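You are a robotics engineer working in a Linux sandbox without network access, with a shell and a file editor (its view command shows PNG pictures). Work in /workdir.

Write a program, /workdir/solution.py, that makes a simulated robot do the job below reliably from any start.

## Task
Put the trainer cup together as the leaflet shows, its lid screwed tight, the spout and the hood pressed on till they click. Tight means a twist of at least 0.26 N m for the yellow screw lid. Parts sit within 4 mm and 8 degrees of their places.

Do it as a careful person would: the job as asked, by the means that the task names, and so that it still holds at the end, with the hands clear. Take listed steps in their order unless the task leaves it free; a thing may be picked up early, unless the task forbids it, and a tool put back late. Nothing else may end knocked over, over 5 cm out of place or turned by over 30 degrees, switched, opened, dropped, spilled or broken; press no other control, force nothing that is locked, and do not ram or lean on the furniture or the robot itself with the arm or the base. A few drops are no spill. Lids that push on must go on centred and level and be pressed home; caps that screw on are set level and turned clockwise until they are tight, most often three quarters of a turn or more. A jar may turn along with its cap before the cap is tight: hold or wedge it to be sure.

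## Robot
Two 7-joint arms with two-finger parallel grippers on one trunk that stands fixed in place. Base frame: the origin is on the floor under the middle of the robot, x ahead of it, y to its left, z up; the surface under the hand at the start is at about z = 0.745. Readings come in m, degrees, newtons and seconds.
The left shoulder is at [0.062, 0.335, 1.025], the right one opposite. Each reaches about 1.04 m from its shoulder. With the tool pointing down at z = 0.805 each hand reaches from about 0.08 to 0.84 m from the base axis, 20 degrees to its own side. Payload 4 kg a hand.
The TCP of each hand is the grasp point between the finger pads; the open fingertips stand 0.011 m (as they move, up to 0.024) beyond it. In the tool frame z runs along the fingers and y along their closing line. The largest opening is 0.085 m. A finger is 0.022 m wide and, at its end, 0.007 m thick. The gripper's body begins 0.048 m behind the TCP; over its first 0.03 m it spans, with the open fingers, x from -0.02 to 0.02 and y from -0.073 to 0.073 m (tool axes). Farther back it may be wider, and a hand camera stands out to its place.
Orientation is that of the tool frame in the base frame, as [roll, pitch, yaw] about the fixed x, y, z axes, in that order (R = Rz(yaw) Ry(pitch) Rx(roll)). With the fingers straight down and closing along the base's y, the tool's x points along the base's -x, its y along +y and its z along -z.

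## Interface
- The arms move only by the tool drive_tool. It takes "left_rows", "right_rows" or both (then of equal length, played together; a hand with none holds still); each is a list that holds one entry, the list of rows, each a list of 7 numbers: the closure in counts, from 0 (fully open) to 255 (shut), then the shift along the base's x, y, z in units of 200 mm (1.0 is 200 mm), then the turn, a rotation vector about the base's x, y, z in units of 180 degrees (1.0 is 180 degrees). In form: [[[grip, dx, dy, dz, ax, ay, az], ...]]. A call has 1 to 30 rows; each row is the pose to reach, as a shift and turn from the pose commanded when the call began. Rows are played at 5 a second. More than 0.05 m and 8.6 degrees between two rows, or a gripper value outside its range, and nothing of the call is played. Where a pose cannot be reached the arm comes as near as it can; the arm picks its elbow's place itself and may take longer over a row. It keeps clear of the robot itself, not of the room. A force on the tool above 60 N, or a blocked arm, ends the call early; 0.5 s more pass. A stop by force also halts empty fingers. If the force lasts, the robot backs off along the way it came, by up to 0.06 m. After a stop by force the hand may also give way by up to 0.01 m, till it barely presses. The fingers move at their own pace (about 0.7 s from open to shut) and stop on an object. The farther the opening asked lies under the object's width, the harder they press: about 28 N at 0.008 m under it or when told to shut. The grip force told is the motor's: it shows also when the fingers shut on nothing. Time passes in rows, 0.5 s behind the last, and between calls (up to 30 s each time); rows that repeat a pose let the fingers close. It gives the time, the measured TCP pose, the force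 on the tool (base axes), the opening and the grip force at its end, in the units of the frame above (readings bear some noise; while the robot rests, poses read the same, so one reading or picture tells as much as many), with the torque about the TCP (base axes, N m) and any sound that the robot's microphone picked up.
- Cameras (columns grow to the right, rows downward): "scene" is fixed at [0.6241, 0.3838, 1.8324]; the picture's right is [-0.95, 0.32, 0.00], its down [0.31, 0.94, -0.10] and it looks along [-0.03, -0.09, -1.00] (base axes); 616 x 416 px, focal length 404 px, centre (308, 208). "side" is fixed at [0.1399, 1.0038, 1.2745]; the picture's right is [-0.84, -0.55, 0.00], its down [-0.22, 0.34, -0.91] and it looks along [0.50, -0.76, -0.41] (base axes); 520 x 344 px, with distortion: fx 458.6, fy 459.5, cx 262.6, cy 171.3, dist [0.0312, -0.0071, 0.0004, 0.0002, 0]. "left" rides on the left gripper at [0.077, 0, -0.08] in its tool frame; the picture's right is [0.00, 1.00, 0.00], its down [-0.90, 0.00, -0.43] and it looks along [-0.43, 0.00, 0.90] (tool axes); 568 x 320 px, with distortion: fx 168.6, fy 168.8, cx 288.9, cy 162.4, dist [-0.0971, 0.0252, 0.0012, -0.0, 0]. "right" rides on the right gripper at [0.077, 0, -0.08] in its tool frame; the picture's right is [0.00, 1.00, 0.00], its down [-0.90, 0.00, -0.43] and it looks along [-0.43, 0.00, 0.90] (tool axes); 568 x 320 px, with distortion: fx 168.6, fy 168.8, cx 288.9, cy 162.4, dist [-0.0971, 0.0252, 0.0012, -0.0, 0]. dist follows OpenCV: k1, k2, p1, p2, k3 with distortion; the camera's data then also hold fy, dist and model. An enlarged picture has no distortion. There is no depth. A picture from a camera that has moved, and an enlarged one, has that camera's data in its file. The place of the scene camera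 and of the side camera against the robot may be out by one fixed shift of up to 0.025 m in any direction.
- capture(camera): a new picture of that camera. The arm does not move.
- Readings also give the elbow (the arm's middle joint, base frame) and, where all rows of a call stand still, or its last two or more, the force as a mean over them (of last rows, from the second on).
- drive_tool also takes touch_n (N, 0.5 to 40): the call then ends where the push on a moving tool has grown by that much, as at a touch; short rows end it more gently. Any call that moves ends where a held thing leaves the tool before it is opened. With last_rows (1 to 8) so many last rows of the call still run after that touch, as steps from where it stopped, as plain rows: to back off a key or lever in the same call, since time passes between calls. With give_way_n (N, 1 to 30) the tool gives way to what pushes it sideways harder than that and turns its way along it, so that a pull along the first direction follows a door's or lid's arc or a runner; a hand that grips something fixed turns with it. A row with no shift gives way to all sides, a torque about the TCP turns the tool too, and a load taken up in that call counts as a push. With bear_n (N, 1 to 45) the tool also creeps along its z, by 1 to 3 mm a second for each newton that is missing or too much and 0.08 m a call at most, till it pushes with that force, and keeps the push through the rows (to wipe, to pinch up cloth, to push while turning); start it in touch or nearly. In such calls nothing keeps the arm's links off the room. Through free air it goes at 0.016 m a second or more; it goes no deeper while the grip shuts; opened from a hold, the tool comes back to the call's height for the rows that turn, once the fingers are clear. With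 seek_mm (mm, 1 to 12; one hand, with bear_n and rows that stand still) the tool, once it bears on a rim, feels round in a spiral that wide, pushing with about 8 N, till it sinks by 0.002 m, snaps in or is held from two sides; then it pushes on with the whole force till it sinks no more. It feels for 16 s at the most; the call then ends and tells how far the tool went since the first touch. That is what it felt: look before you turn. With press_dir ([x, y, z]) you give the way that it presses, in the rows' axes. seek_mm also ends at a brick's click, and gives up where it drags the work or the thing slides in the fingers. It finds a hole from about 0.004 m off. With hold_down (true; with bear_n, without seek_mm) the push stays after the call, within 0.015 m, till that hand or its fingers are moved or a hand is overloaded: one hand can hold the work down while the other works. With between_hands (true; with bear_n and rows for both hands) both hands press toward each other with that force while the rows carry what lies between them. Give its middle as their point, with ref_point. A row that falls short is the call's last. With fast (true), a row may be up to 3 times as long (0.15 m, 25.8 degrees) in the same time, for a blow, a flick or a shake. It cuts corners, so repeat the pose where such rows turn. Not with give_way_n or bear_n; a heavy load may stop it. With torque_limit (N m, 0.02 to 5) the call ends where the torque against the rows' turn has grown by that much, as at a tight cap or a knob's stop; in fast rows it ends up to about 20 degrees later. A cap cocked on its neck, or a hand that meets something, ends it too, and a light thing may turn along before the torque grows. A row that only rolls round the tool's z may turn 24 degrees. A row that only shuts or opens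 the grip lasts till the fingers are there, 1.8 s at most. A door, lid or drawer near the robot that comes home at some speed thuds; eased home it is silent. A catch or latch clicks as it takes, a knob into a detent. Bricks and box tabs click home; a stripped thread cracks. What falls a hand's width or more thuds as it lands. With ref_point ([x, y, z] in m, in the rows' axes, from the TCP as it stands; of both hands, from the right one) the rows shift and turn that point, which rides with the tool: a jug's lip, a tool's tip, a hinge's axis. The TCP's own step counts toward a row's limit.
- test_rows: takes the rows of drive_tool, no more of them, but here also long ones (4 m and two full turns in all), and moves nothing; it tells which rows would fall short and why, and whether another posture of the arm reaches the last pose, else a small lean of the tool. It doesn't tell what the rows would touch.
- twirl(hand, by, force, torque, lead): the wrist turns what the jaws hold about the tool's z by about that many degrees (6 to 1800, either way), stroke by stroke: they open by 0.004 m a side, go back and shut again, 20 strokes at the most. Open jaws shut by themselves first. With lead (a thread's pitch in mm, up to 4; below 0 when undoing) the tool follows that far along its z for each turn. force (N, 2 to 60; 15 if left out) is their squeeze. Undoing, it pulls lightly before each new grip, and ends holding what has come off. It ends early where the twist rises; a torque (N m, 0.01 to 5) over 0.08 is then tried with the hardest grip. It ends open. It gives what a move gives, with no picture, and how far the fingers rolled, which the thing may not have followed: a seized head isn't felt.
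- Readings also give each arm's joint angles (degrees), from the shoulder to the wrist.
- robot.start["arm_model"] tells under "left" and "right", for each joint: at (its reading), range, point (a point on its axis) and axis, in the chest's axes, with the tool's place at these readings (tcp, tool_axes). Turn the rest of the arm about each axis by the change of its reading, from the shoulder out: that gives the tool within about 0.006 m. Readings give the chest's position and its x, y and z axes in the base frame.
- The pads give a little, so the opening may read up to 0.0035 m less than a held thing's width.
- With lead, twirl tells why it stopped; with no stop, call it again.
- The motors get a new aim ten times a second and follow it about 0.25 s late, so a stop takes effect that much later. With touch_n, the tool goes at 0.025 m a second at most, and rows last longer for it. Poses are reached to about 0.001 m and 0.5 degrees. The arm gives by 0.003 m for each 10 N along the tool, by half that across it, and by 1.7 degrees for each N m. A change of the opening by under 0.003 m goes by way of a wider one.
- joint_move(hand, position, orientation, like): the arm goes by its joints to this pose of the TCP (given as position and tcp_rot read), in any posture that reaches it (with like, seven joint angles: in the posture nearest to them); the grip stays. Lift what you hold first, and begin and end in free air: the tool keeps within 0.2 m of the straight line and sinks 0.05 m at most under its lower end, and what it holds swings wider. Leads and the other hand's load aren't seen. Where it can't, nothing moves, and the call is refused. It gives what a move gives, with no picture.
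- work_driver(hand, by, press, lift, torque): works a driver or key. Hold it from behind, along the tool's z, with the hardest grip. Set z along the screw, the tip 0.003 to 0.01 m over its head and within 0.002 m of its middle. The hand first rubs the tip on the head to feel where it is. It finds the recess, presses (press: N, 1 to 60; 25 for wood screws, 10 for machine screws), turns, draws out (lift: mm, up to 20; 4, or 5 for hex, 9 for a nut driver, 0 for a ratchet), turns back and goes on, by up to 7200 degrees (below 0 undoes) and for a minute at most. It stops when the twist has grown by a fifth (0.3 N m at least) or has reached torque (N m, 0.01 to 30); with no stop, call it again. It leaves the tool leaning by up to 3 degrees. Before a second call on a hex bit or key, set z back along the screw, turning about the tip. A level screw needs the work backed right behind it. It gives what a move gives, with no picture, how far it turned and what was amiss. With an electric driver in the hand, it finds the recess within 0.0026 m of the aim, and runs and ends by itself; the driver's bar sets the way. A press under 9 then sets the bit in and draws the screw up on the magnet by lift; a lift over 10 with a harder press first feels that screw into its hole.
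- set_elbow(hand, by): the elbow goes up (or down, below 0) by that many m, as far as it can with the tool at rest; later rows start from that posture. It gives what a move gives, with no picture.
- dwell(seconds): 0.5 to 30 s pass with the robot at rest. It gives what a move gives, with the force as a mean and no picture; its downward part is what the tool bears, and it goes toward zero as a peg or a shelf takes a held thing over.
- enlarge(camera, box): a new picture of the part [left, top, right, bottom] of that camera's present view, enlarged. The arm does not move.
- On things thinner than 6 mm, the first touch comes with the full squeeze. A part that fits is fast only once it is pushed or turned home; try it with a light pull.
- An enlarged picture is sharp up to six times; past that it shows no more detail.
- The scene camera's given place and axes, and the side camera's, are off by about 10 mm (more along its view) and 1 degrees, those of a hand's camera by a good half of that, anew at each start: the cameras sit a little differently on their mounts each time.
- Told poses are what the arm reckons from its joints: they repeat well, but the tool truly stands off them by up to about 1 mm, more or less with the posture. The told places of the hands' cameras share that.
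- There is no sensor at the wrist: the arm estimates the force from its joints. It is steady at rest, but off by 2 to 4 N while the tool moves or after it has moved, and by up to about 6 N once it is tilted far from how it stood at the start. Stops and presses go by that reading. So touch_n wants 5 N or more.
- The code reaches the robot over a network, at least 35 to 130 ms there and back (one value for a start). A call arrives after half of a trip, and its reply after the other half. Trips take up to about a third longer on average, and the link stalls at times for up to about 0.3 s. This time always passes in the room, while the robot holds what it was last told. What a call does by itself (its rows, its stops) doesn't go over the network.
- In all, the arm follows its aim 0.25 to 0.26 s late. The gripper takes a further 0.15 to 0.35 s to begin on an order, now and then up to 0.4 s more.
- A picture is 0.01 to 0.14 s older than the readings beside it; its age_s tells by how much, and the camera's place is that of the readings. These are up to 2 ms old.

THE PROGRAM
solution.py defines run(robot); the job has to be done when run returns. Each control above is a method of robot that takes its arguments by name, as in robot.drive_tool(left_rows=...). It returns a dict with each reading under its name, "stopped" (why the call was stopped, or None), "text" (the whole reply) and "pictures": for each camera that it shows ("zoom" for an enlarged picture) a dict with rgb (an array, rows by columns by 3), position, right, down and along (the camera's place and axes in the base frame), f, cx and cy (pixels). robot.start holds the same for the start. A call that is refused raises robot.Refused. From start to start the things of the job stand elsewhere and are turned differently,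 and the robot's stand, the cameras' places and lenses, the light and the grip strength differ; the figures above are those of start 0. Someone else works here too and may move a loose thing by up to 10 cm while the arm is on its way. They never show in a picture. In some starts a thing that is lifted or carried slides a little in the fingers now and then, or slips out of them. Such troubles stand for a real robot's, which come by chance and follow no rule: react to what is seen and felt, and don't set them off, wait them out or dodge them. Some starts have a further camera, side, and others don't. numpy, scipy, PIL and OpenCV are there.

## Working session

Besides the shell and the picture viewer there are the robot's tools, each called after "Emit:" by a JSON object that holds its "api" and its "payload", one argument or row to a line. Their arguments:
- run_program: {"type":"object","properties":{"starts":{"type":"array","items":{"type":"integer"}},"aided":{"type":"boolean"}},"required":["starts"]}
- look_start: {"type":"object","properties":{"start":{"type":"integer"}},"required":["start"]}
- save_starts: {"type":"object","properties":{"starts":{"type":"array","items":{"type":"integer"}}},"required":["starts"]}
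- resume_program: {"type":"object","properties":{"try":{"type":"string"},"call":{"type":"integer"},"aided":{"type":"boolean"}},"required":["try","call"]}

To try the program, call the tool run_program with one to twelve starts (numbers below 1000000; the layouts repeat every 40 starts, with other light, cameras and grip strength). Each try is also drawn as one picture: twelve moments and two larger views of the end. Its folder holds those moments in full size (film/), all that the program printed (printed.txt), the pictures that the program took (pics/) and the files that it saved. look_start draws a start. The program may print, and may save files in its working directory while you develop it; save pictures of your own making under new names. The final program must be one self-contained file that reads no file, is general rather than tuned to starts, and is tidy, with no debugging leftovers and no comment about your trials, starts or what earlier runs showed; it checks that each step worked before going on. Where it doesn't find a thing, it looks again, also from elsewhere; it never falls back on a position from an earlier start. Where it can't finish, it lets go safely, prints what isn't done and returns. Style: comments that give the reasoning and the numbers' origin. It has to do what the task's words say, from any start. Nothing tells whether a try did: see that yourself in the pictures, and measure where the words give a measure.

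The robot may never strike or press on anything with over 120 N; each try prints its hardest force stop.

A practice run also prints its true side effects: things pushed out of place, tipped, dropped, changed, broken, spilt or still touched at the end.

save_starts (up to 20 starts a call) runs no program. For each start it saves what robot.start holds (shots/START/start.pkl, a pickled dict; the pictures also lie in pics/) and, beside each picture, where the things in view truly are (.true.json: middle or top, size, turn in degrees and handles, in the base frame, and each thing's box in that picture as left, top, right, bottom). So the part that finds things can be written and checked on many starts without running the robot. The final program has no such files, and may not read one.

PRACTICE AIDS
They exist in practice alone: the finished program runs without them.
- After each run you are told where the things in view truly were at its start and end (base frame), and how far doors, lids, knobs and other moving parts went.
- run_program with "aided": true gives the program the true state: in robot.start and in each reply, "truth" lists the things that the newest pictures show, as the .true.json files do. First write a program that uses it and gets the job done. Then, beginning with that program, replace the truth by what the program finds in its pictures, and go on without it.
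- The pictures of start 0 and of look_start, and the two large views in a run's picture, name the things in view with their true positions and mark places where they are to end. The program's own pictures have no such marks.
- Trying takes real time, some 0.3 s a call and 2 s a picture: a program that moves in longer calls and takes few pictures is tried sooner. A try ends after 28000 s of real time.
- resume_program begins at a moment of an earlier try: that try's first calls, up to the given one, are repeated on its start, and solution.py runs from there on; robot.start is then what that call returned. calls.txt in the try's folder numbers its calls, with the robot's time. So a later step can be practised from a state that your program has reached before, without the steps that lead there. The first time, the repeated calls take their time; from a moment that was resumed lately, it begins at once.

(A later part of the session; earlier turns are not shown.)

```bash
cd /workdir && ls dev runs | head -80 && wc -l dev/p*.py && cat dev/p1_vision.py
```

```text
dev:
__pycache__
a.png
b.png
build.sh
col.py
dims.py
exp.py
exp_lid.py
kin.py
lib0.py
old_vision.py
p1_vision.py
p2_find.py
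p3_arm.py
p4_job.py
rect.png
rect.py
t_bear.py
t_col.py
t_edge.py
t_find.py
t_lid.py
t_loose.py
t_shape.py
t_straw.py
t_straw2.py
t_straw3.py
t_straw4.py
tab.py
tools.py
trace.py
v_blue_trainer_cup_side.png
v_blue_trainer_cup_under.png
v_green_fruit_basket_side.png
v_green_fruit_basket_under.png
v_orange_handle_ring_side.png
v_orange_handle_ring_under.png
v_pink_seal_ring_side.png
v_pink_seal_ring_under.png
v_purple_hood_side.png
v_purple_hood_under.png
v_teal_spout_side.png
v_teal_spout_under.png
v_white_inner_straw_side.png
v_white_inner_straw_under.png
v_yellow_screw_lid_side.png
v_yellow_screw_lid_under.png

runs:
002_start1
004_start1
005_start0
006_start0
007_start0
008_start41
008_start42
008_start43
008_start44
008_start45
008_start47
008_start48
008_start51
008_start53
008_start60
008_start61
008_start67
009_start1
010_start1
011_start1
012_start1
013_start1
014_start1
015_start0
015_start2
015_start3
015_start4
015_start5
015_start6
015_start7
  386 dev/p1_vision.py
   93 dev/p2_find.py
  208 dev/p3_arm.py
  603 dev/p4_job.py
 1290 total
"""Puts the trainer cup together as its leaflet shows.

The left hand stands the cup on a free patch of the table and brings it the handle ring, the
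basket, the straw, the seal, the lid, the spout and the hood. The right hand's camera watches
from the side, and the right hand holds the cup while the lid is screwed on. All places come
from laying the parts' known outlines on the hand cameras' pictures.
"""
import cv2
import numpy as np
from scipy.spatial.transform import Rotation

MM = 0.001
TABLE = 0.745                       # height of the table top, from the robot's description
TRAY, RIM = 4 * MM, 12 * MM         # a tray's floor and rim, above the table
UP = np.array([0.0, 0.0, 1.0])


class Trouble(Exception):
    """A step that did not work."""


# ---------------------------------------------------------------- poses (4 x 4 matrices)

def pose(position=(0, 0, 0), axes=np.eye(3)):
    T = np.eye(4)
    T[:3, :3], T[:3, 3] = axes, position
    return T


def turn(vector):
    """Rotation matrix of a rotation vector in degrees."""
    return cv2.Rodrigues(np.radians(np.asarray(vector, float)))[0]


def turn_vector(axes):
    return Rotation.from_matrix(axes).as_rotvec(degrees=True)


def moved(T, shift=(0, 0, 0), vector=(0, 0, 0), about=None):
    """T turned about a point (its origin, if none is given) and shifted, in the outer axes."""
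    R, about = turn(vector), T[:3, 3] if about is None else about
    return pose(about + R @ (T[:3, 3] - about) + shift, R @ T[:3, :3])


def carry(T, points):
    return np.asarray(points) @ T[:3, :3].T + T[:3, 3]


def inverse(T):
    return pose(-T[:3, :3].T @ T[:3, 3], T[:3, :3].T)


def distance(a, b):
    """Between two places, as seen from above."""
    return float(np.hypot(a[0] - b[0], a[1] - b[1]))


def heading(vector):
    return np.degrees(np.arctan2(vector[1], vector[0]))


def wrap(angle, period=360):
    return (angle + period / 2) % period - period / 2


def lean(T):
    """Degrees between a thing's axis and the vertical."""
    return np.degrees(np.arccos(np.clip(T[2, 2], -1, 1)))


def righting(T):
    """The rotation vector that stands a thing's axis upright by the shortest way."""
    axis = np.cross(T[:3, 2], UP)
    return axis / max(np.linalg.norm(axis), 1e-9) * lean(T)


def tool_axes(bearing, tilt=0.0):
    """Fingers down with the camera toward `bearing`, then swung out that way by `tilt`."""
    return turn([0, 0, bearing]) @ turn([0, -tilt, 0]) @ np.diag([1.0, -1.0, -1.0])


class Body:
    """Anything with a pose, in the base frame or in that of the body that carries it."""

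    def __init__(self):
        self.pose, self.carrier, self.pivot = np.eye(4), None, np.zeros(3)

    def place(self):
        return self.pose if self.carrier is None else self.carrier.place() @ self.pose

    def position(self):
        return self.place()[:3, 3]

    def put(self, T, carrier=None):
        self.pose, self.carrier = T if carrier is None else inverse(carrier.place()) @ T, carrier


# ---------------------------------------------------------------- the parts

def circles(*profile):
    """Points on coaxial circles, each given as (radius, height) in mm."""
    a = np.linspace(0, 2 * np.pi, 60, endpoint=False)
    return np.vstack([np.c_[r * np.cos(a), r * np.sin(a), np.full_like(a, z)] for r, z in profile]) * MM


def handles(*outline):
    """One stretch of both handles: an (x, z) outline in mm, 16 mm wide."""
    return [np.array([(side * x, y, z) for x, z in outline for y in (-8, 8)]) * MM for side in (1, -1)]


class Part(Body):
    """A part as convex pieces about its z axis, with its foot at z = 0.

    colour  a polygon round its colour (see View.chroma), or None if it has none
    grip    its width where it is held, and how high above its foot the fingertips end (mm)
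    seat    the height of its foot above the table once it is in its place (mm)
    bore    the two ends of a hole, as far as one can see into it
    """

    def __init__(self, name, colour, pieces, grip, seat, bore=()):
        super().__init__()
        self.name, self.pieces, self.bore, self.seat = name, pieces, list(bore), seat * MM
        self.width, self.tips = np.array(grip) * MM
        self.points = np.vstack(pieces)
        self.height = self.points[:, 2].max()
        self.radius = np.hypot(*self.points[:, :2].T).max()
        self.pivot = UP * (self.tips + 4 * MM)
        self.known = False
        self.colour = None
        if colour:
            self.colour = cv2.fillPoly(np.zeros((800, 800), np.uint8), [np.int32(np.add(colour, 4) * 100)], 1)

    def middle(self):
        return carry(self.place(), UP * self.height / 2)


# The shapes are measured on enlarged side pictures of the parts. The seats follow from them: the
# ring lies on the cup's shoulder, the basket's flange on its neck, the straw's collar on the
# basket's floor, the seal on the flange, the lid on the seal, the spout and the hood on the lid.
CUP = Part("cup", [(-.16, -.06), (-2.5, -.25), (-2.5, -1.5), (-.16, -1.5)],
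           [circles((28.2, 0), (29, 1), (29, 84), (28, 85)), circles((24, 85), (24, 108))], (48.5, 91), 0)
RING = Part("handle ring", [(.32, .13), (.38, .4), (.45, .75), (.47, 3), (1.3, 3), (1.3, .8), (.8, .25)],
            [circles((30, 48.5), (30, 55.5)), *handles((29, 48.5), (29, 56), (50, 56), (60, 46), (47, 48.5)),
             *handles((52, 43), (60, 46), (60, 9), (52, 11)), *handles((60, 9), (52, 0), (45, 0), (45, 7), (52, 11))],
            (60, 46), 36.3, [circles((25.3, 48.5)), circles((25.3, 55.5))])
BASKET = Part("fruit basket", [(-.06, .25), (-.7, .4), (-1.8, 1), (-1.8, 3), (-.06, 3)],
              [circles((17.5, 0), (19, 1.5), (19, 54.3)), circles((24, 54.3), (24, 62.3), (23.3, 63))], (48, 54), 53.7)
STRAW = Part("straw", None, [circles((4.2, 0), (5.6, 2), (5.6, 122), (3.6, 129)), circles((12, 51), (12, 55))],
             (11.2, 113), 7.5, [circles((3.6, 129))] * 2)
SEAL = Part("seal ring", [(.2, .03), (.24, -.17), (1.3, -.85), (2.3, -.85), (2.3, .8), (1.2, .55), (.8, .2), (.5, .1)],
            [circles((15.3, 0), (16.3, 1), (16.3, 5.8)), circles((23.8, 5.8), (23.8, 12))], (48, 6.2), 111,
            [circles((13, 0)), circles((13, 12))])
LID = Part("screw lid", [(-.02, .5), (.15, .5), (.24, .95), (.29, 1.35), (.38, 1.6), (.38, 3.5), (-.02, 3.5)],
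           [circles((29.3, 0), (29.3, 31.3), (28.6, 32)), circles((23.7, 32), (23.7, 38)), circles((10.4, 38), (10.4, 44))],
           (58.6, 15), 95)
SPOUT = Part("spout", [(-.3, -.04), (-3, -.15), (-3, .9), (-1.2, .7), (-.7, .38), (-.3, .15)],
             [circles((14.35, 0), (14.35, 14), (5.6, 19)), circles((5.6, 19), (5.3, 36))], (11, 20.5), 127)
HOOD = Part("hood", [(0, -.15), (.2, -.15), (1.4, -.9), (1.4, -1.8), (0, -1.8)],
            [circles((27, 0), (27, 31), (24.5, 39), (17, 44.5), (1, 46))], (54, 15), 127)
PARTS = [CUP, RING, BASKET, STRAW, SEAL, LID, SPOUT, HOOD]      # in the leaflet's order
SHEEN = 8 * MM                      # how wide the pale margin of a glossy part can be
WOOD = np.array([0.18, 0.27])       # the table's colour, where white is (0, 0)


# ---------------------------------------------------------------- pictures

def sample(image, uv):
    uv = np.asarray(uv, np.float32)
    return cv2.remap(image, uv[..., 0], uv[..., 1], cv2.INTER_LINEAR, borderMode=cv2.BORDER_REPLICATE)


def grown(mask, pixels):
    disc = cv2.getStructuringElement(cv2.MORPH_ELLIPSE, (2 * pixels + 1,) * 2)
    return cv2.dilate(np.uint8(mask), disc) > 0


def hull(uv):
    """Indices of the convex hull's corners, its sides and their outward normals."""
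    corners = cv2.convexHull(uv.astype(np.float32), returnPoints=False)[:, 0]
    sides = np.roll(uv[corners], -1, 0) - uv[corners]
    normals = sides[:, ::-1] * (1, -1) / np.maximum(np.hypot(*sides.T), 1e-9)[:, None]
    return corners, sides, normals


def outside_by(uv, region):
    """Pixels by which points lie outside the convex hull of `region`; below 0 inside it."""
    corners, _, normals = hull(region)
    return (uv @ normals.T - (region[corners] * normals).sum(1)).max(1)


def level_grid(low, high, step, height):
    """Points of a level plane, x along the rows and y down the columns."""
    x, y = np.meshgrid(np.arange(low[0], high[0], step), np.arange(low[1], high[1], step))
    return np.dstack([x, y, np.full_like(x, height)])


def camera_pose(picture):
    axes = np.column_stack([picture[key] for key in ("right", "down", "along")])
    return pose(picture["position"], Rotation.from_matrix(axes).as_matrix())


class Camera(Body):
    """A hand camera's errors: its true pose in the frame of the told one, and its colour cast."""

    def __init__(self):
        super().__init__()
        self.cast = np.zeros(2)

    def balance(self, views):
        """Takes the cast from the table, which is most of what is warm in colour."""
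        colours = np.vstack([view.chroma()[::3, ::3].reshape(-1, 2) for view in views])
        self.cast = self.cast + np.median(colours[(colours > 0.08).all(1)], 0) - WOOD
        for view in views:
            view.masks.clear()


class View:
    """One enlarged, and so undistorted, picture. `fingers` are blocks that may hide things."""

    def __init__(self, picture, camera, fingers):
        self.camera, self.fingers, self.told = camera, fingers, camera_pose(picture)
        self.f, self.centre = picture["f"], np.array([picture["cx"], picture["cy"]]) - 0.5
        self.rgb = cv2.GaussianBlur(picture["rgb"].astype(np.float32), (0, 0), 0.9)
        self.size = np.array(self.rgb.shape[1::-1])
        self.masks = {}

    def local(self, points):
        return carry(inverse(self.told @ self.camera.pose), points)

    def project(self, points):
        local = self.local(points)
        return local[..., :2] / np.maximum(local[..., 2:], 0.01) * self.f + self.centre

    def point_at(self, uv, height):
        """Where a pixel's ray meets the level plane at that height."""
        place = self.told @ self.camera.pose
        ray = place[:3, :3] @ np.append((np.asarray(uv) - self.centre) / self.f, 1)
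        return place[:3, 3] + ray * (height - place[2, 3]) / min(ray[2], -1e-3)

    def shows(self, uv, border=0):
        return ((uv >= border) & (uv <= self.size - 1 - border)).all(-1)

    def at(self, image, points):
        """An image's values at a grid of points in the room; 0 beyond the picture."""
        uv = self.project(points)
        return sample(np.float32(image), uv) * self.shows(uv)

    def chroma(self):
        """log(R/G) and log(G/B): a colour that shade and exposure hardly change."""
        light = np.log(self.rgb + 8)
        return (light[..., :2] - light[..., 1:] - self.camera.cast).astype(np.float32)

    def mask(self, part):
        """1 where the picture has the part's colour."""
        if part not in self.masks:
            a, b = np.moveaxis(np.clip((self.chroma() + 4) * 100, 0, 799).astype(int), -1, 0)
            self.masks[part] = np.float32(part.colour[b, a] & (self.rgb.max(-1) > 28))
        return self.masks[part]

    def wood(self):
        a, b = np.moveaxis(cv2.blur(self.chroma(), (3, 3)) - WOOD, -1, 0)
        return (a > -0.08) & (a < 0.2) & (b > -0.14) & (b < 0.35)

    def silhouette(self, part, T):
        def filled(points):
            uv = np.int32(np.clip(self.project(carry(T, points)), -2e4, 2e4) * 8)
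            return cv2.fillConvexPoly(np.zeros(self.size[::-1], np.uint8), cv2.convexHull(uv), 1, shift=3) > 0
        first, *others = [filled(piece) for piece in part.pieces]
        solid = np.any([first, *others], 0)
        if part.bore:
            solid &= ~(filled(part.bore[0]) & filled(part.bore[1]))
        return solid | np.any(others, 0) if part is RING else solid

    def outline(self, part):
        """Points of the part's visible outline (in its own frame), their pixels and outward normals."""
        T = part.place()
        flat = [self.project(carry(T, piece)) for piece in part.pieces + part.bore]
        solid, bore = flat[:len(part.pieces)], flat[len(part.pieces):]
        found = []
        for i, (piece, uv) in enumerate(zip(part.pieces + part.bore, flat)):
            corners, sides, normals = hull(uv)
            ends = np.cumsum(np.hypot(*sides.T))
            along = np.linspace(0, ends[-1], int(np.clip(ends[-1] / 4, 12, 150)), endpoint=False)
            k = np.searchsorted(ends, along, "right")
            share = (1 - (ends[k] - along) / np.hypot(*sides[k].T))[:, None]
            points = piece[corners[k]] * (1 - share) + piece[np.roll(corners, -1)[k]] * share
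            pixels, normals = self.project(carry(T, points)), normals[k]
            keep = self.shows(pixels, 3)
            if i < len(solid):
                covers = solid[:i] + solid[i + 1:]
            else:
                normals, covers = -normals, solid[1:] if part is RING else []
                keep &= outside_by(pixels, bore[len(flat) - 1 - i]) < 0.1
            for region in covers:
                keep &= outside_by(pixels + normals, region) > 0.3
            found.append((points[keep], pixels[keep], normals[keep]))
        points, pixels, normals = (np.vstack(column) for column in zip(*found))
        depth, keep = self.local(carry(T, points))[:, 2], np.ones(len(points), bool)
        others = [carry(p.place(), piece) for p in PARTS if p.known and p is not part for piece in p.pieces]
        for block in self.fingers + others:
            nearest = self.local(block)[:, 2].min()
            if nearest > 0.01 and len(points):
                keep &= (depth < nearest) | (outside_by(pixels, self.project(block)) > 3)
        return points[keep], pixels[keep], normals[keep]

    def pixel(self, part):
        """The size of a pixel at the part's distance."""
        return max(self.local(part.middle())[2], 0.03) / self.f

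    def edges(self, part, pixels, normals, reach):
        """How far along each normal the part's true edge lies, and whether there is one.

        The colour picks the right edge; the steepest change of light then places it, which
        blur and the colour limits do not bias. Glossy plastic pales toward its outline, so the
        colour may end a little before the edge.
        """
        if not len(pixels):
            return np.zeros(0), np.zeros(0, bool)
        fade = int(SHEEN / self.pixel(part)) + 1
        steps = np.arange(-reach - 3 - fade, reach + 4)
        at = pixels[:, None] + normals[:, None] * steps[:, None]
        light = sample(self.rgb, at[:, fade:])
        slope = np.linalg.norm(light[:, 2:] - light[:, :-2], axis=-1)
        score = slope[:, 2:-2] / (1 + (steps[fade + 3:-3] / reach) ** 2)
        score = score * (slope[:, 2:-2] >= np.maximum(slope[:, 1:-3], slope[:, 3:-1]))
        if part.colour is not None:
            own = sample(self.mask(part), at)
            lately = np.maximum.accumulate(own + steps / fade, 1) - steps / fade
            score = score * np.clip(np.maximum(own[:, fade:-6], lately[:, fade + 1:-5]) - own[:, fade + 6:], 0, 1)
        best = score.argmax(1)
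        rows = np.arange(len(best))
        before, peak, after = (slope[rows, best + k] for k in (1, 2, 3))
        fraction = 0.5 * (after - before) / np.maximum(2 * peak - before - after, 1e-3)
        # Above the pictures' grain; with no colour to go by, above the wood's grain too.
        faint = 3 if part.colour is not None else 3 + 0.06 * light.mean((1, 2))
        return best - reach + np.clip(fraction, -1, 1), score[rows, best] > faint


def spread(shift=0.0, turns=0.0):
    """How far a pose may be off: along (mm) and about (degrees) its carrier's three axes."""
    return np.r_[np.broadcast_to(shift, 3) * MM, np.broadcast_to(turns, 3)]


def fit(sightings, unknown, reaches=(8, 4, 2, 1)):
    """Moves the bodies in `unknown` (body: spread) till the outlines lie on the pictures' edges.

    A sighting is a view and a part. Edges are sought within each of `reaches` (mm) in turn.
    Returns, for each sighting, the share of its outline that fits.
    """
    starts = {body: body.pose for body in unknown}
    scales = np.concatenate(list(unknown.values()))
    free = np.flatnonzero(scales)

    def apply(x):
        change = np.zeros(len(scales))
        change[free] = x * scales[free]
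        for (body, start), step in zip(starts.items(), change.reshape(-1, 6)):
            body.pose = moved(start, step[:3], step[3:], carry(start, body.pivot))

    def misses(x):
        apply(x)
        return [((view.project(carry(part.place(), points)) * normals).sum(1) - goal) / sigma
                for (view, part), (points, normals, goal, sigma) in zip(sightings, matches)]

    x = np.zeros(len(free))
    for reach in reaches:
        matches, counts, worth, scale = [], [], [], []
        for view, part in sightings:
            pixel = view.pixel(part)
            points, pixels, normals = view.outline(part)
            offset, seen = view.edges(part, pixels, normals, int(max(3, reach * MM / pixel)))
            sigma = np.hypot(0.5, 0.15 * MM / pixel)    # an edge is good to half a pixel, a shape to 0.15 mm
            matches.append((points[seen], normals[seen], ((pixels * normals).sum(1) + offset)[seen], sigma))
            counts.append(len(points))
            worth += [30 / max(len(points), 30)] * seen.sum()   # neighbours err alike: 30 count at most
            scale += [max(1.5, 0.25 * reach * MM / pixel / sigma)] * seen.sum()
        miss = np.concatenate(misses(x))
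        J = np.column_stack([np.concatenate(misses(x + step)) - miss for step in np.eye(len(x)) * 1e-3]) / 1e-3
        step = np.zeros(len(x))
        for loosen in (4, 3, 2, 1.5, 1, 1):             # stray edges lose their say bit by bit
            weight = np.array(worth) / (1 + ((miss + J @ step) / (np.array(scale) * loosen)) ** 2) ** 2
            step = -np.linalg.solve(J.T @ (J * weight[:, None]) + np.eye(len(x)), J.T @ (weight * miss) + x)
        x = x + step
        apply(x)
    return [np.sum(np.abs(miss) < 2.5) / max(count, 15) for miss, count in zip(misses(x), counts)]
```

```bash
cd /workdir && cat dev/p2_find.py
```

```text
# ---------------------------------------------------------------- finding loose parts

def table_spread(part):
    """A loose part stands on the table or a tray; the seal and the ring may lean on a rim."""
    tilt = {SEAL: 8, RING: 2}.get(part, 0.2)
    return spread((15, 15, 0 if part is STRAW else 3), (tilt, tilt, 15 if part is RING else 0))


def ground(part, low=TRAY / 2, high=TRAY / 2):
    """Brings a loose part's lowest point to between those heights above the table."""
    if part is not STRAW:
        lowest = carry(part.pose, part.points)[:, 2].min() - TABLE
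        part.pose = moved(part.pose, UP * (np.clip(lowest, low, high) - lowest))


def candidates(view, part):
    """Poses that would explain a patch of the part's colour, each with its overlap (0 to 1)."""
    mask = view.mask(part) > 0
    gap = 2 + int(view.f * 0.05) * (part is RING)       # the ring's thin band may not show
    count, labels = cv2.connectedComponents(np.uint8(grown(mask, gap)))
    labels *= mask
    found = []
    for label in np.flatnonzero(np.bincount(labels.ravel(), minlength=count)[1:] > 25) + 1:
        patch = labels == label
        centre = np.argwhere(patch).mean(0)[::-1]
        spot = view.point_at(centre, TABLE + part.height / 2)
        best = (0, None)
        for yaw in range(0, 180, 12) if part is RING else [0]:
            T = pose([*spot[:2], TABLE + TRAY / 2], turn([0, 0, yaw]))
            for _ in range(2):
                shape = view.silhouette(part, T)
                if not 0.3 < patch.sum() / max(shape.sum(), 1) < 2:
                    break
                T = moved(T, spot - view.point_at(np.argwhere(shape).mean(0)[::-1], spot[2]))
            else:
                shape = view.silhouette(part, T)
                best = max(best, ((shape & patch).sum() / (shape | patch).sum(), T), key=lambda c: c[0])
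                continue
            break
        if best[0] > 0.35:
            found.append(best)
    return found


def straw_candidates(views):
    """The straw has no colour, but all views see its bore at one place: a dark dot in a light ring."""
    grid = level_grid((0.25, -0.3), (0.95, 0.9), 1.5 * MM, TABLE + TRAY + STRAW.height)
    dots, seen = [], []
    for view in views:
        light = np.log(view.rgb.min(-1) + 8)
        ring = np.min([view.at(light, grid + step) for step in circles((4.8, 0))[::8]], 0)
        dots.append(cv2.dilate(np.clip(ring - view.at(light, grid), 0, 0.5), np.ones((5, 5))))
        seen.append(view.shows(view.project(grid), 8))
    score = (np.sqrt(dots) * seen).sum(0) / np.maximum(np.sum(seen, 0), min(2, len(views)))
    score, found = cv2.blur(score, (5, 5)), []
    for _ in range(5):
        row, column = np.unravel_index(score.argmax(), score.shape)
        found.append(pose([*grid[row, column, :2], TABLE + TRAY]))
        cv2.circle(score, (int(column), int(row)), 8, 0, -1)
    return found


def in_sight(views, part):
    return [(view, part) for view in views
            if view.shows(view.project(part.middle()), 5) and len(view.outline(part)[0]) >= 15]


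def locate(part, views, near=None):
    """Finds a loose part in the views, within 15 cm of `near` if that is given.

    The leaflet's drawings have the parts' colours too, but neither their outlines nor, taken
    to stand on the table, the same place in different views.
    """
    if part is STRAW:
        guesses = straw_candidates(views)
    else:
        guesses = [T for view in views for _, T in sorted(candidates(view, part), key=lambda c: -c[0])[:3]]
    best = (0, part.pose, part.carrier)
    for T in guesses:
        part.put(T)
        sightings = in_sight(views, part)
        if sightings and (near is None or distance(T[:3, 3], near) < 0.15):
            shares = fit(sightings, {part: table_spread(part)}, (4, 2, 1) if part is STRAW else (8, 4, 2))
            # Chance edges fit up to half of the straw's outline, so it needs several good views.
            enough = len(shares) >= 3 and np.mean(shares) > 0.54 if part is STRAW else max(shares) > 0.5
            if enough and np.mean(shares) > best[0]:
                ground(part, 0, TRAY)
                best = (np.mean(shares), part.pose, None)
    _, part.pose, part.carrier = best
    part.known |= best[0] > 0
    return best[0] > 0
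```

```bash
cd /workdir && cat dev/p3_arm.py
```

```text
# ---------------------------------------------------------------- the arms

OPEN = 0.0853                       # the opening at 0 counts; it falls evenly to nothing at 255
WRIST = 0.31                        # from the TCP back to the wrist joint (arm model)
REACH = (0.26, 0.715)               # shoulder to wrist, with 2 cm to spare on both elbow limits


def fingertip(opening):
    """How far the fingertips stand beyond the TCP: they swing on links 57 mm long."""
    return 0.011 + np.sqrt(0.0567 ** 2 - (opening / 2 - 0.005) ** 2) - 0.0425


def block(spans, step):
    """Points that fill a box, given by its x, y and z spans in mm."""
    axes = [np.linspace(a, b, int(np.ceil(abs(b - a) / step)) + 1) for a, b in spans]
    return np.stack(np.meshgrid(*axes), -1).reshape(-1, 3) * MM


def finger_blocks(opening, step=99):
    """Pad, stiffener and link of each finger, in the tool frame."""
    w, e = opening / 2 / MM, fingertip(opening) / MM
    return [block((x, np.multiply(y, side), z), step) for side in (1, -1) for x, y, z in (
        ((-11, 11), (w, w + 7), (e - 38, e)), ((-8, 8), (w + 7, w + 13), (e - 45, e - 7)),
        ((-18, 18), (w, w + 31), (e - 62, e - 40)))]


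# The gripper's body, its base, the camera, its housing and the wrist, each a few mm too large.
HAND = np.vstack([block(spans, 25) for spans in (
    ((-23, 23), (-78, 78), (-97, -47)), ((-60, 45), (-48, 48), (-180, -84)),
    ((45, 103), (-17, 17), (-120, -84)), ((45, 84), (-49, 49), (-175, -140)))]
    + [block(((-55, 55), (-55, 55), (-360, -200)), 55)])
PALM = block(((-22, 22), (-45, 45), (-85, -47)), 99)    # what the hand's own camera sees of its body


def hand_points(opening):
    return np.vstack([HAND, *finger_blocks(opening, 8)])


def column(points):
    """An upright cylinder round the points: x, y, radius, top. Obstacles are kept as these."""
    centre = (points.min(0) + points.max(0)) / 2
    return [*centre[:2], np.hypot(*(points - centre)[:, :2].T).max(), points[:, 2].max()]


def gaps(points, columns):
    """For each point and column: how far the point is beside it, and how far above it."""
    x, y, radius, top = np.reshape(columns, (-1, 4)).T
    return np.hypot(points[:, :1] - x, points[:, 1:2] - y) - radius, points[:, 2:] - top


def bearing_of(T):
    """The bearing of tool_axes, read from the closing line, which stays about level."""
    return wrap(heading(T[:3, 1]) + 90)


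class Arm(Body):
    """One arm. `pose` is where its TCP was measured, `goal` where it was last sent."""

    def __init__(self, robot, hand):
        super().__init__()
        self.robot, self.hand, self.camera = robot, hand, Camera()
        self.readings, self.clicked, self.closure, self.other = {}, False, 0, None
        self.note(robot.start)
        self.lens = robot.start["pictures"][hand]
        self.mount = inverse(self.pose) @ camera_pose(self.lens)
        self.shoulder = np.add(robot.start["chest position"], robot.start["arm_model"][hand]["point"][1])
        self.goal, self.bearing = self.pose, 0      # `bearing` counts on beyond half a turn

    def reading(self, name):
        return self.readings[f"{self.hand}_{name}"]

    def note(self, reply):
        if f"{self.hand}_position" in reply:
            self.readings = reply
            self.pose = pose(self.reading("position"),
                             Rotation.from_euler("xyz", self.reading("tcp_rot"), degrees=True).as_matrix())

    def call(self, control, **arguments):
        reply = getattr(self.robot, control)(**arguments)
        self.note(reply)
        self.other.note(reply)
        self.clicked |= any(line.startswith("heard") and ("snap" in line or "click" in line)
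                            for line in reply["text"].splitlines())
        return reply

    def aim(self, T):
        self.goal = T
        self.bearing += wrap(bearing_of(T) - self.bearing)

    def play(self, poses, **options):
        """Plays one row for each pose. Returns why it stopped early, or None."""
        while poses:
            rows = []
            for T in poses[:30]:
                vector = turn_vector(T[:3, :3] @ self.goal[:3, :3].T)
                if np.linalg.norm(vector) > 155:        # a rotation vector flips over at 180
                    break
                rows.append([self.closure, *map(float, np.r_[(T - self.goal)[:3, 3] / 0.2, vector / 180])])
            reply = self.call("drive_tool", **{f"{self.hand}_rows": [rows]}, **options)
            if reply["stopped"]:
                self.aim(self.pose)
                return reply["stopped"]
            self.aim(poses[len(rows) - 1])
            poses = poses[len(rows):]
            if "bear_n" in options:                     # the aim has crept on: 0.3 mm for each N
                sunk = self.pose[2, 3] - 0.3 * MM * options["bear_n"] - self.goal[2, 3]
                self.goal, poses = moved(self.goal, UP * sunk), [moved(T, UP * sunk) for T in poses]
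        return None

    def drive(self, *targets, step=45 * MM, rest=0, **options):
        """Straight lines through the targets, then `rest` rows to settle."""
        poses = []
        for target in targets:
            start = poses[-1] if poses else self.goal
            shift, vector = (target - start)[:3, 3], turn_vector(target[:3, :3] @ start[:3, :3].T)
            count = int(np.ceil(max(np.linalg.norm(shift) / step, np.linalg.norm(vector) / 8.4, 0.1)))
            poses += [moved(start, shift * k / count, vector * k / count) for k in range(1, count + 1)]
        return self.play(poses + poses[-1:] * rest, **options)

    def move(self, *targets, **options):
        """A drive that nothing should stop."""
        stopped = self.drive(*targets, **options)
        if stopped:
            raise Trouble(f"the {self.hand} hand was {stopped}")
        if np.linalg.norm((self.pose - self.goal)[:3, 3]) > 0.012:
            self.aim(self.pose)
            raise Trouble(f"the {self.hand} arm fell short")

    def swing(self, T, joints):
        """Goes by the joints, into the posture nearest to the one given."""
        angles = Rotation.from_matrix(T[:3, :3]).as_euler("xyz", degrees=True)
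        reply = self.call("joint_move", hand=self.hand, position=T[:3, 3].tolist(), orientation=angles.tolist(), like=joints)
        self.bearing = bearing_of(T)
        self.aim(self.pose)
        if reply["stopped"]:
            raise Trouble(f"the {self.hand} arm was {reply['stopped']}")

    def roll(self, angle):
        """Turns the upright hand about the vertical."""
        count = int(np.ceil(abs(angle) / 90 + 1e-6))
        self.move(*[moved(self.goal, vector=UP * angle * k / count) for k in range(1, count + 1)], rest=1)

    def set_fingers(self, opening, wait=True):
        self.closure = int(np.clip(round(255 * (1 - opening / OPEN)), 0, 255))
        if wait:
            self.play([self.goal] * 2)

    def load(self):
        return next((part for part in PARTS if part.carrier is self), None)

    def holds(self, part):
        return abs(self.reading("opening") - part.width) < 3.5 * MM     # the pads give that much

    def shortfall(self, T):
        """The level shift that would bring a pose within the arm's reach."""
        arm = carry(T, -WRIST * UP) - self.shoulder
        level = np.hypot(*arm[:2])
        near, far = np.sqrt(np.maximum(np.square(REACH) - arm[2] ** 2, 0))
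        return np.append(arm[:2] / level, 0) * (np.clip(level, near, far) - level)

    def reaches(self, *poses):
        return not any(self.shortfall(T).any() for T in poses)

    def travel(self, target, columns, floor, rest=2):
        """Goes to the target with the hand and its load 2 cm above the floor and the columns."""
        points = np.vstack([hand_points(max(self.reading("opening"), OPEN * (1 - self.closure / 255)))]
                           + [carry(p.pose, p.points[::3]) for p in PARTS if p.carrier is self])
        middle = -10 if self.hand == "left" else 50     # of the bearings that the last joint allows
        swing = middle + wrap(bearing_of(target) - middle) - self.bearing
        shift = (target - self.goal)[:3, 3]
        tip = turn_vector(turn([0, 0, -swing]) @ target[:3, :3] @ self.goal[:3, :3].T)
        count = int(np.ceil(max(distance(shift, (0, 0)) / 0.04, np.hypot(swing, np.linalg.norm(tip)) / 8, 1)))
        way, heights = [], []
        for t in np.linspace(0, 1, count + 1):
            T = moved(moved(self.goal, shift * t, tip * t), vector=UP * swing * t)
            way.append(moved(T, self.shortfall(T)))
            beside, above = gaps(carry(way[-1], points), columns)
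            lowest = min(carry(T, points)[:, 2].min() - floor, above[beside < 0.03].min(initial=1))
            heights.append(T[2, 3] + 0.02 - lowest)
        heights[0], heights[-1] = max(heights[0], self.goal[2, 3]), max(heights[-1], target[2, 3])
        # Rise and sink only once, and beyond the first lift no steeper than 45 degrees.
        heights = np.minimum(np.maximum.accumulate(heights), np.maximum.accumulate(heights[::-1])[::-1])
        run = np.linspace(0, distance(shift, (0, 0)), count + 1)
        heights = (heights - np.abs(run - run[:, None])).max(1)
        way = [moved(T, UP * (height - T[2, 3])) for T, height in zip(way, heights)]
        self.move(*[moved(T, self.shortfall(T)) for T in way + [target]], rest=rest)

    def look(self, centre=None, radius=None):
        """A view of a ball, or of all that the camera sees. The arm must be at rest and free."""
        size = np.array(self.lens["rgb"].shape[1::-1])
        box = np.r_[0, 0, size]
        if centre is not None:
            local = carry(inverse(self.pose @ self.mount @ self.camera.pose), centre)
            local = local + np.vstack([np.eye(3)[:2], -np.eye(3)[:2]]) * radius
            flat = np.clip(local[:, :2] / np.maximum(local[:, 2:], 0.01), -1.6, 1.6)
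            square = (flat ** 2).sum(1, keepdims=True)
            k1, k2 = self.lens["dist"][:2]
            uv = flat * (1 + k1 * square + k2 * square ** 2) * self.lens["f"] + (self.lens["cx"], self.lens["cy"])
            half = size * np.clip((np.ptp(uv, axis=0) / size).max(), 1 / 6, 1) / 2
            middle = np.clip((uv.min(0) + uv.max(0)) / 2, half, size - half)
            box = np.r_[middle - half, middle + half]
        picture = self.call("enlarge", camera=self.hand, box=[int(v) for v in box])["pictures"]["zoom"]
        self.pose = camera_pose(picture) @ inverse(self.mount)      # steadier than the TCP's reading
        fingers = [carry(arm.pose, points) for arm in (self, self.other)
                   for points in finger_blocks(arm.reading("opening")) + [PALM]]
        return View(picture, self.camera, fingers)
```

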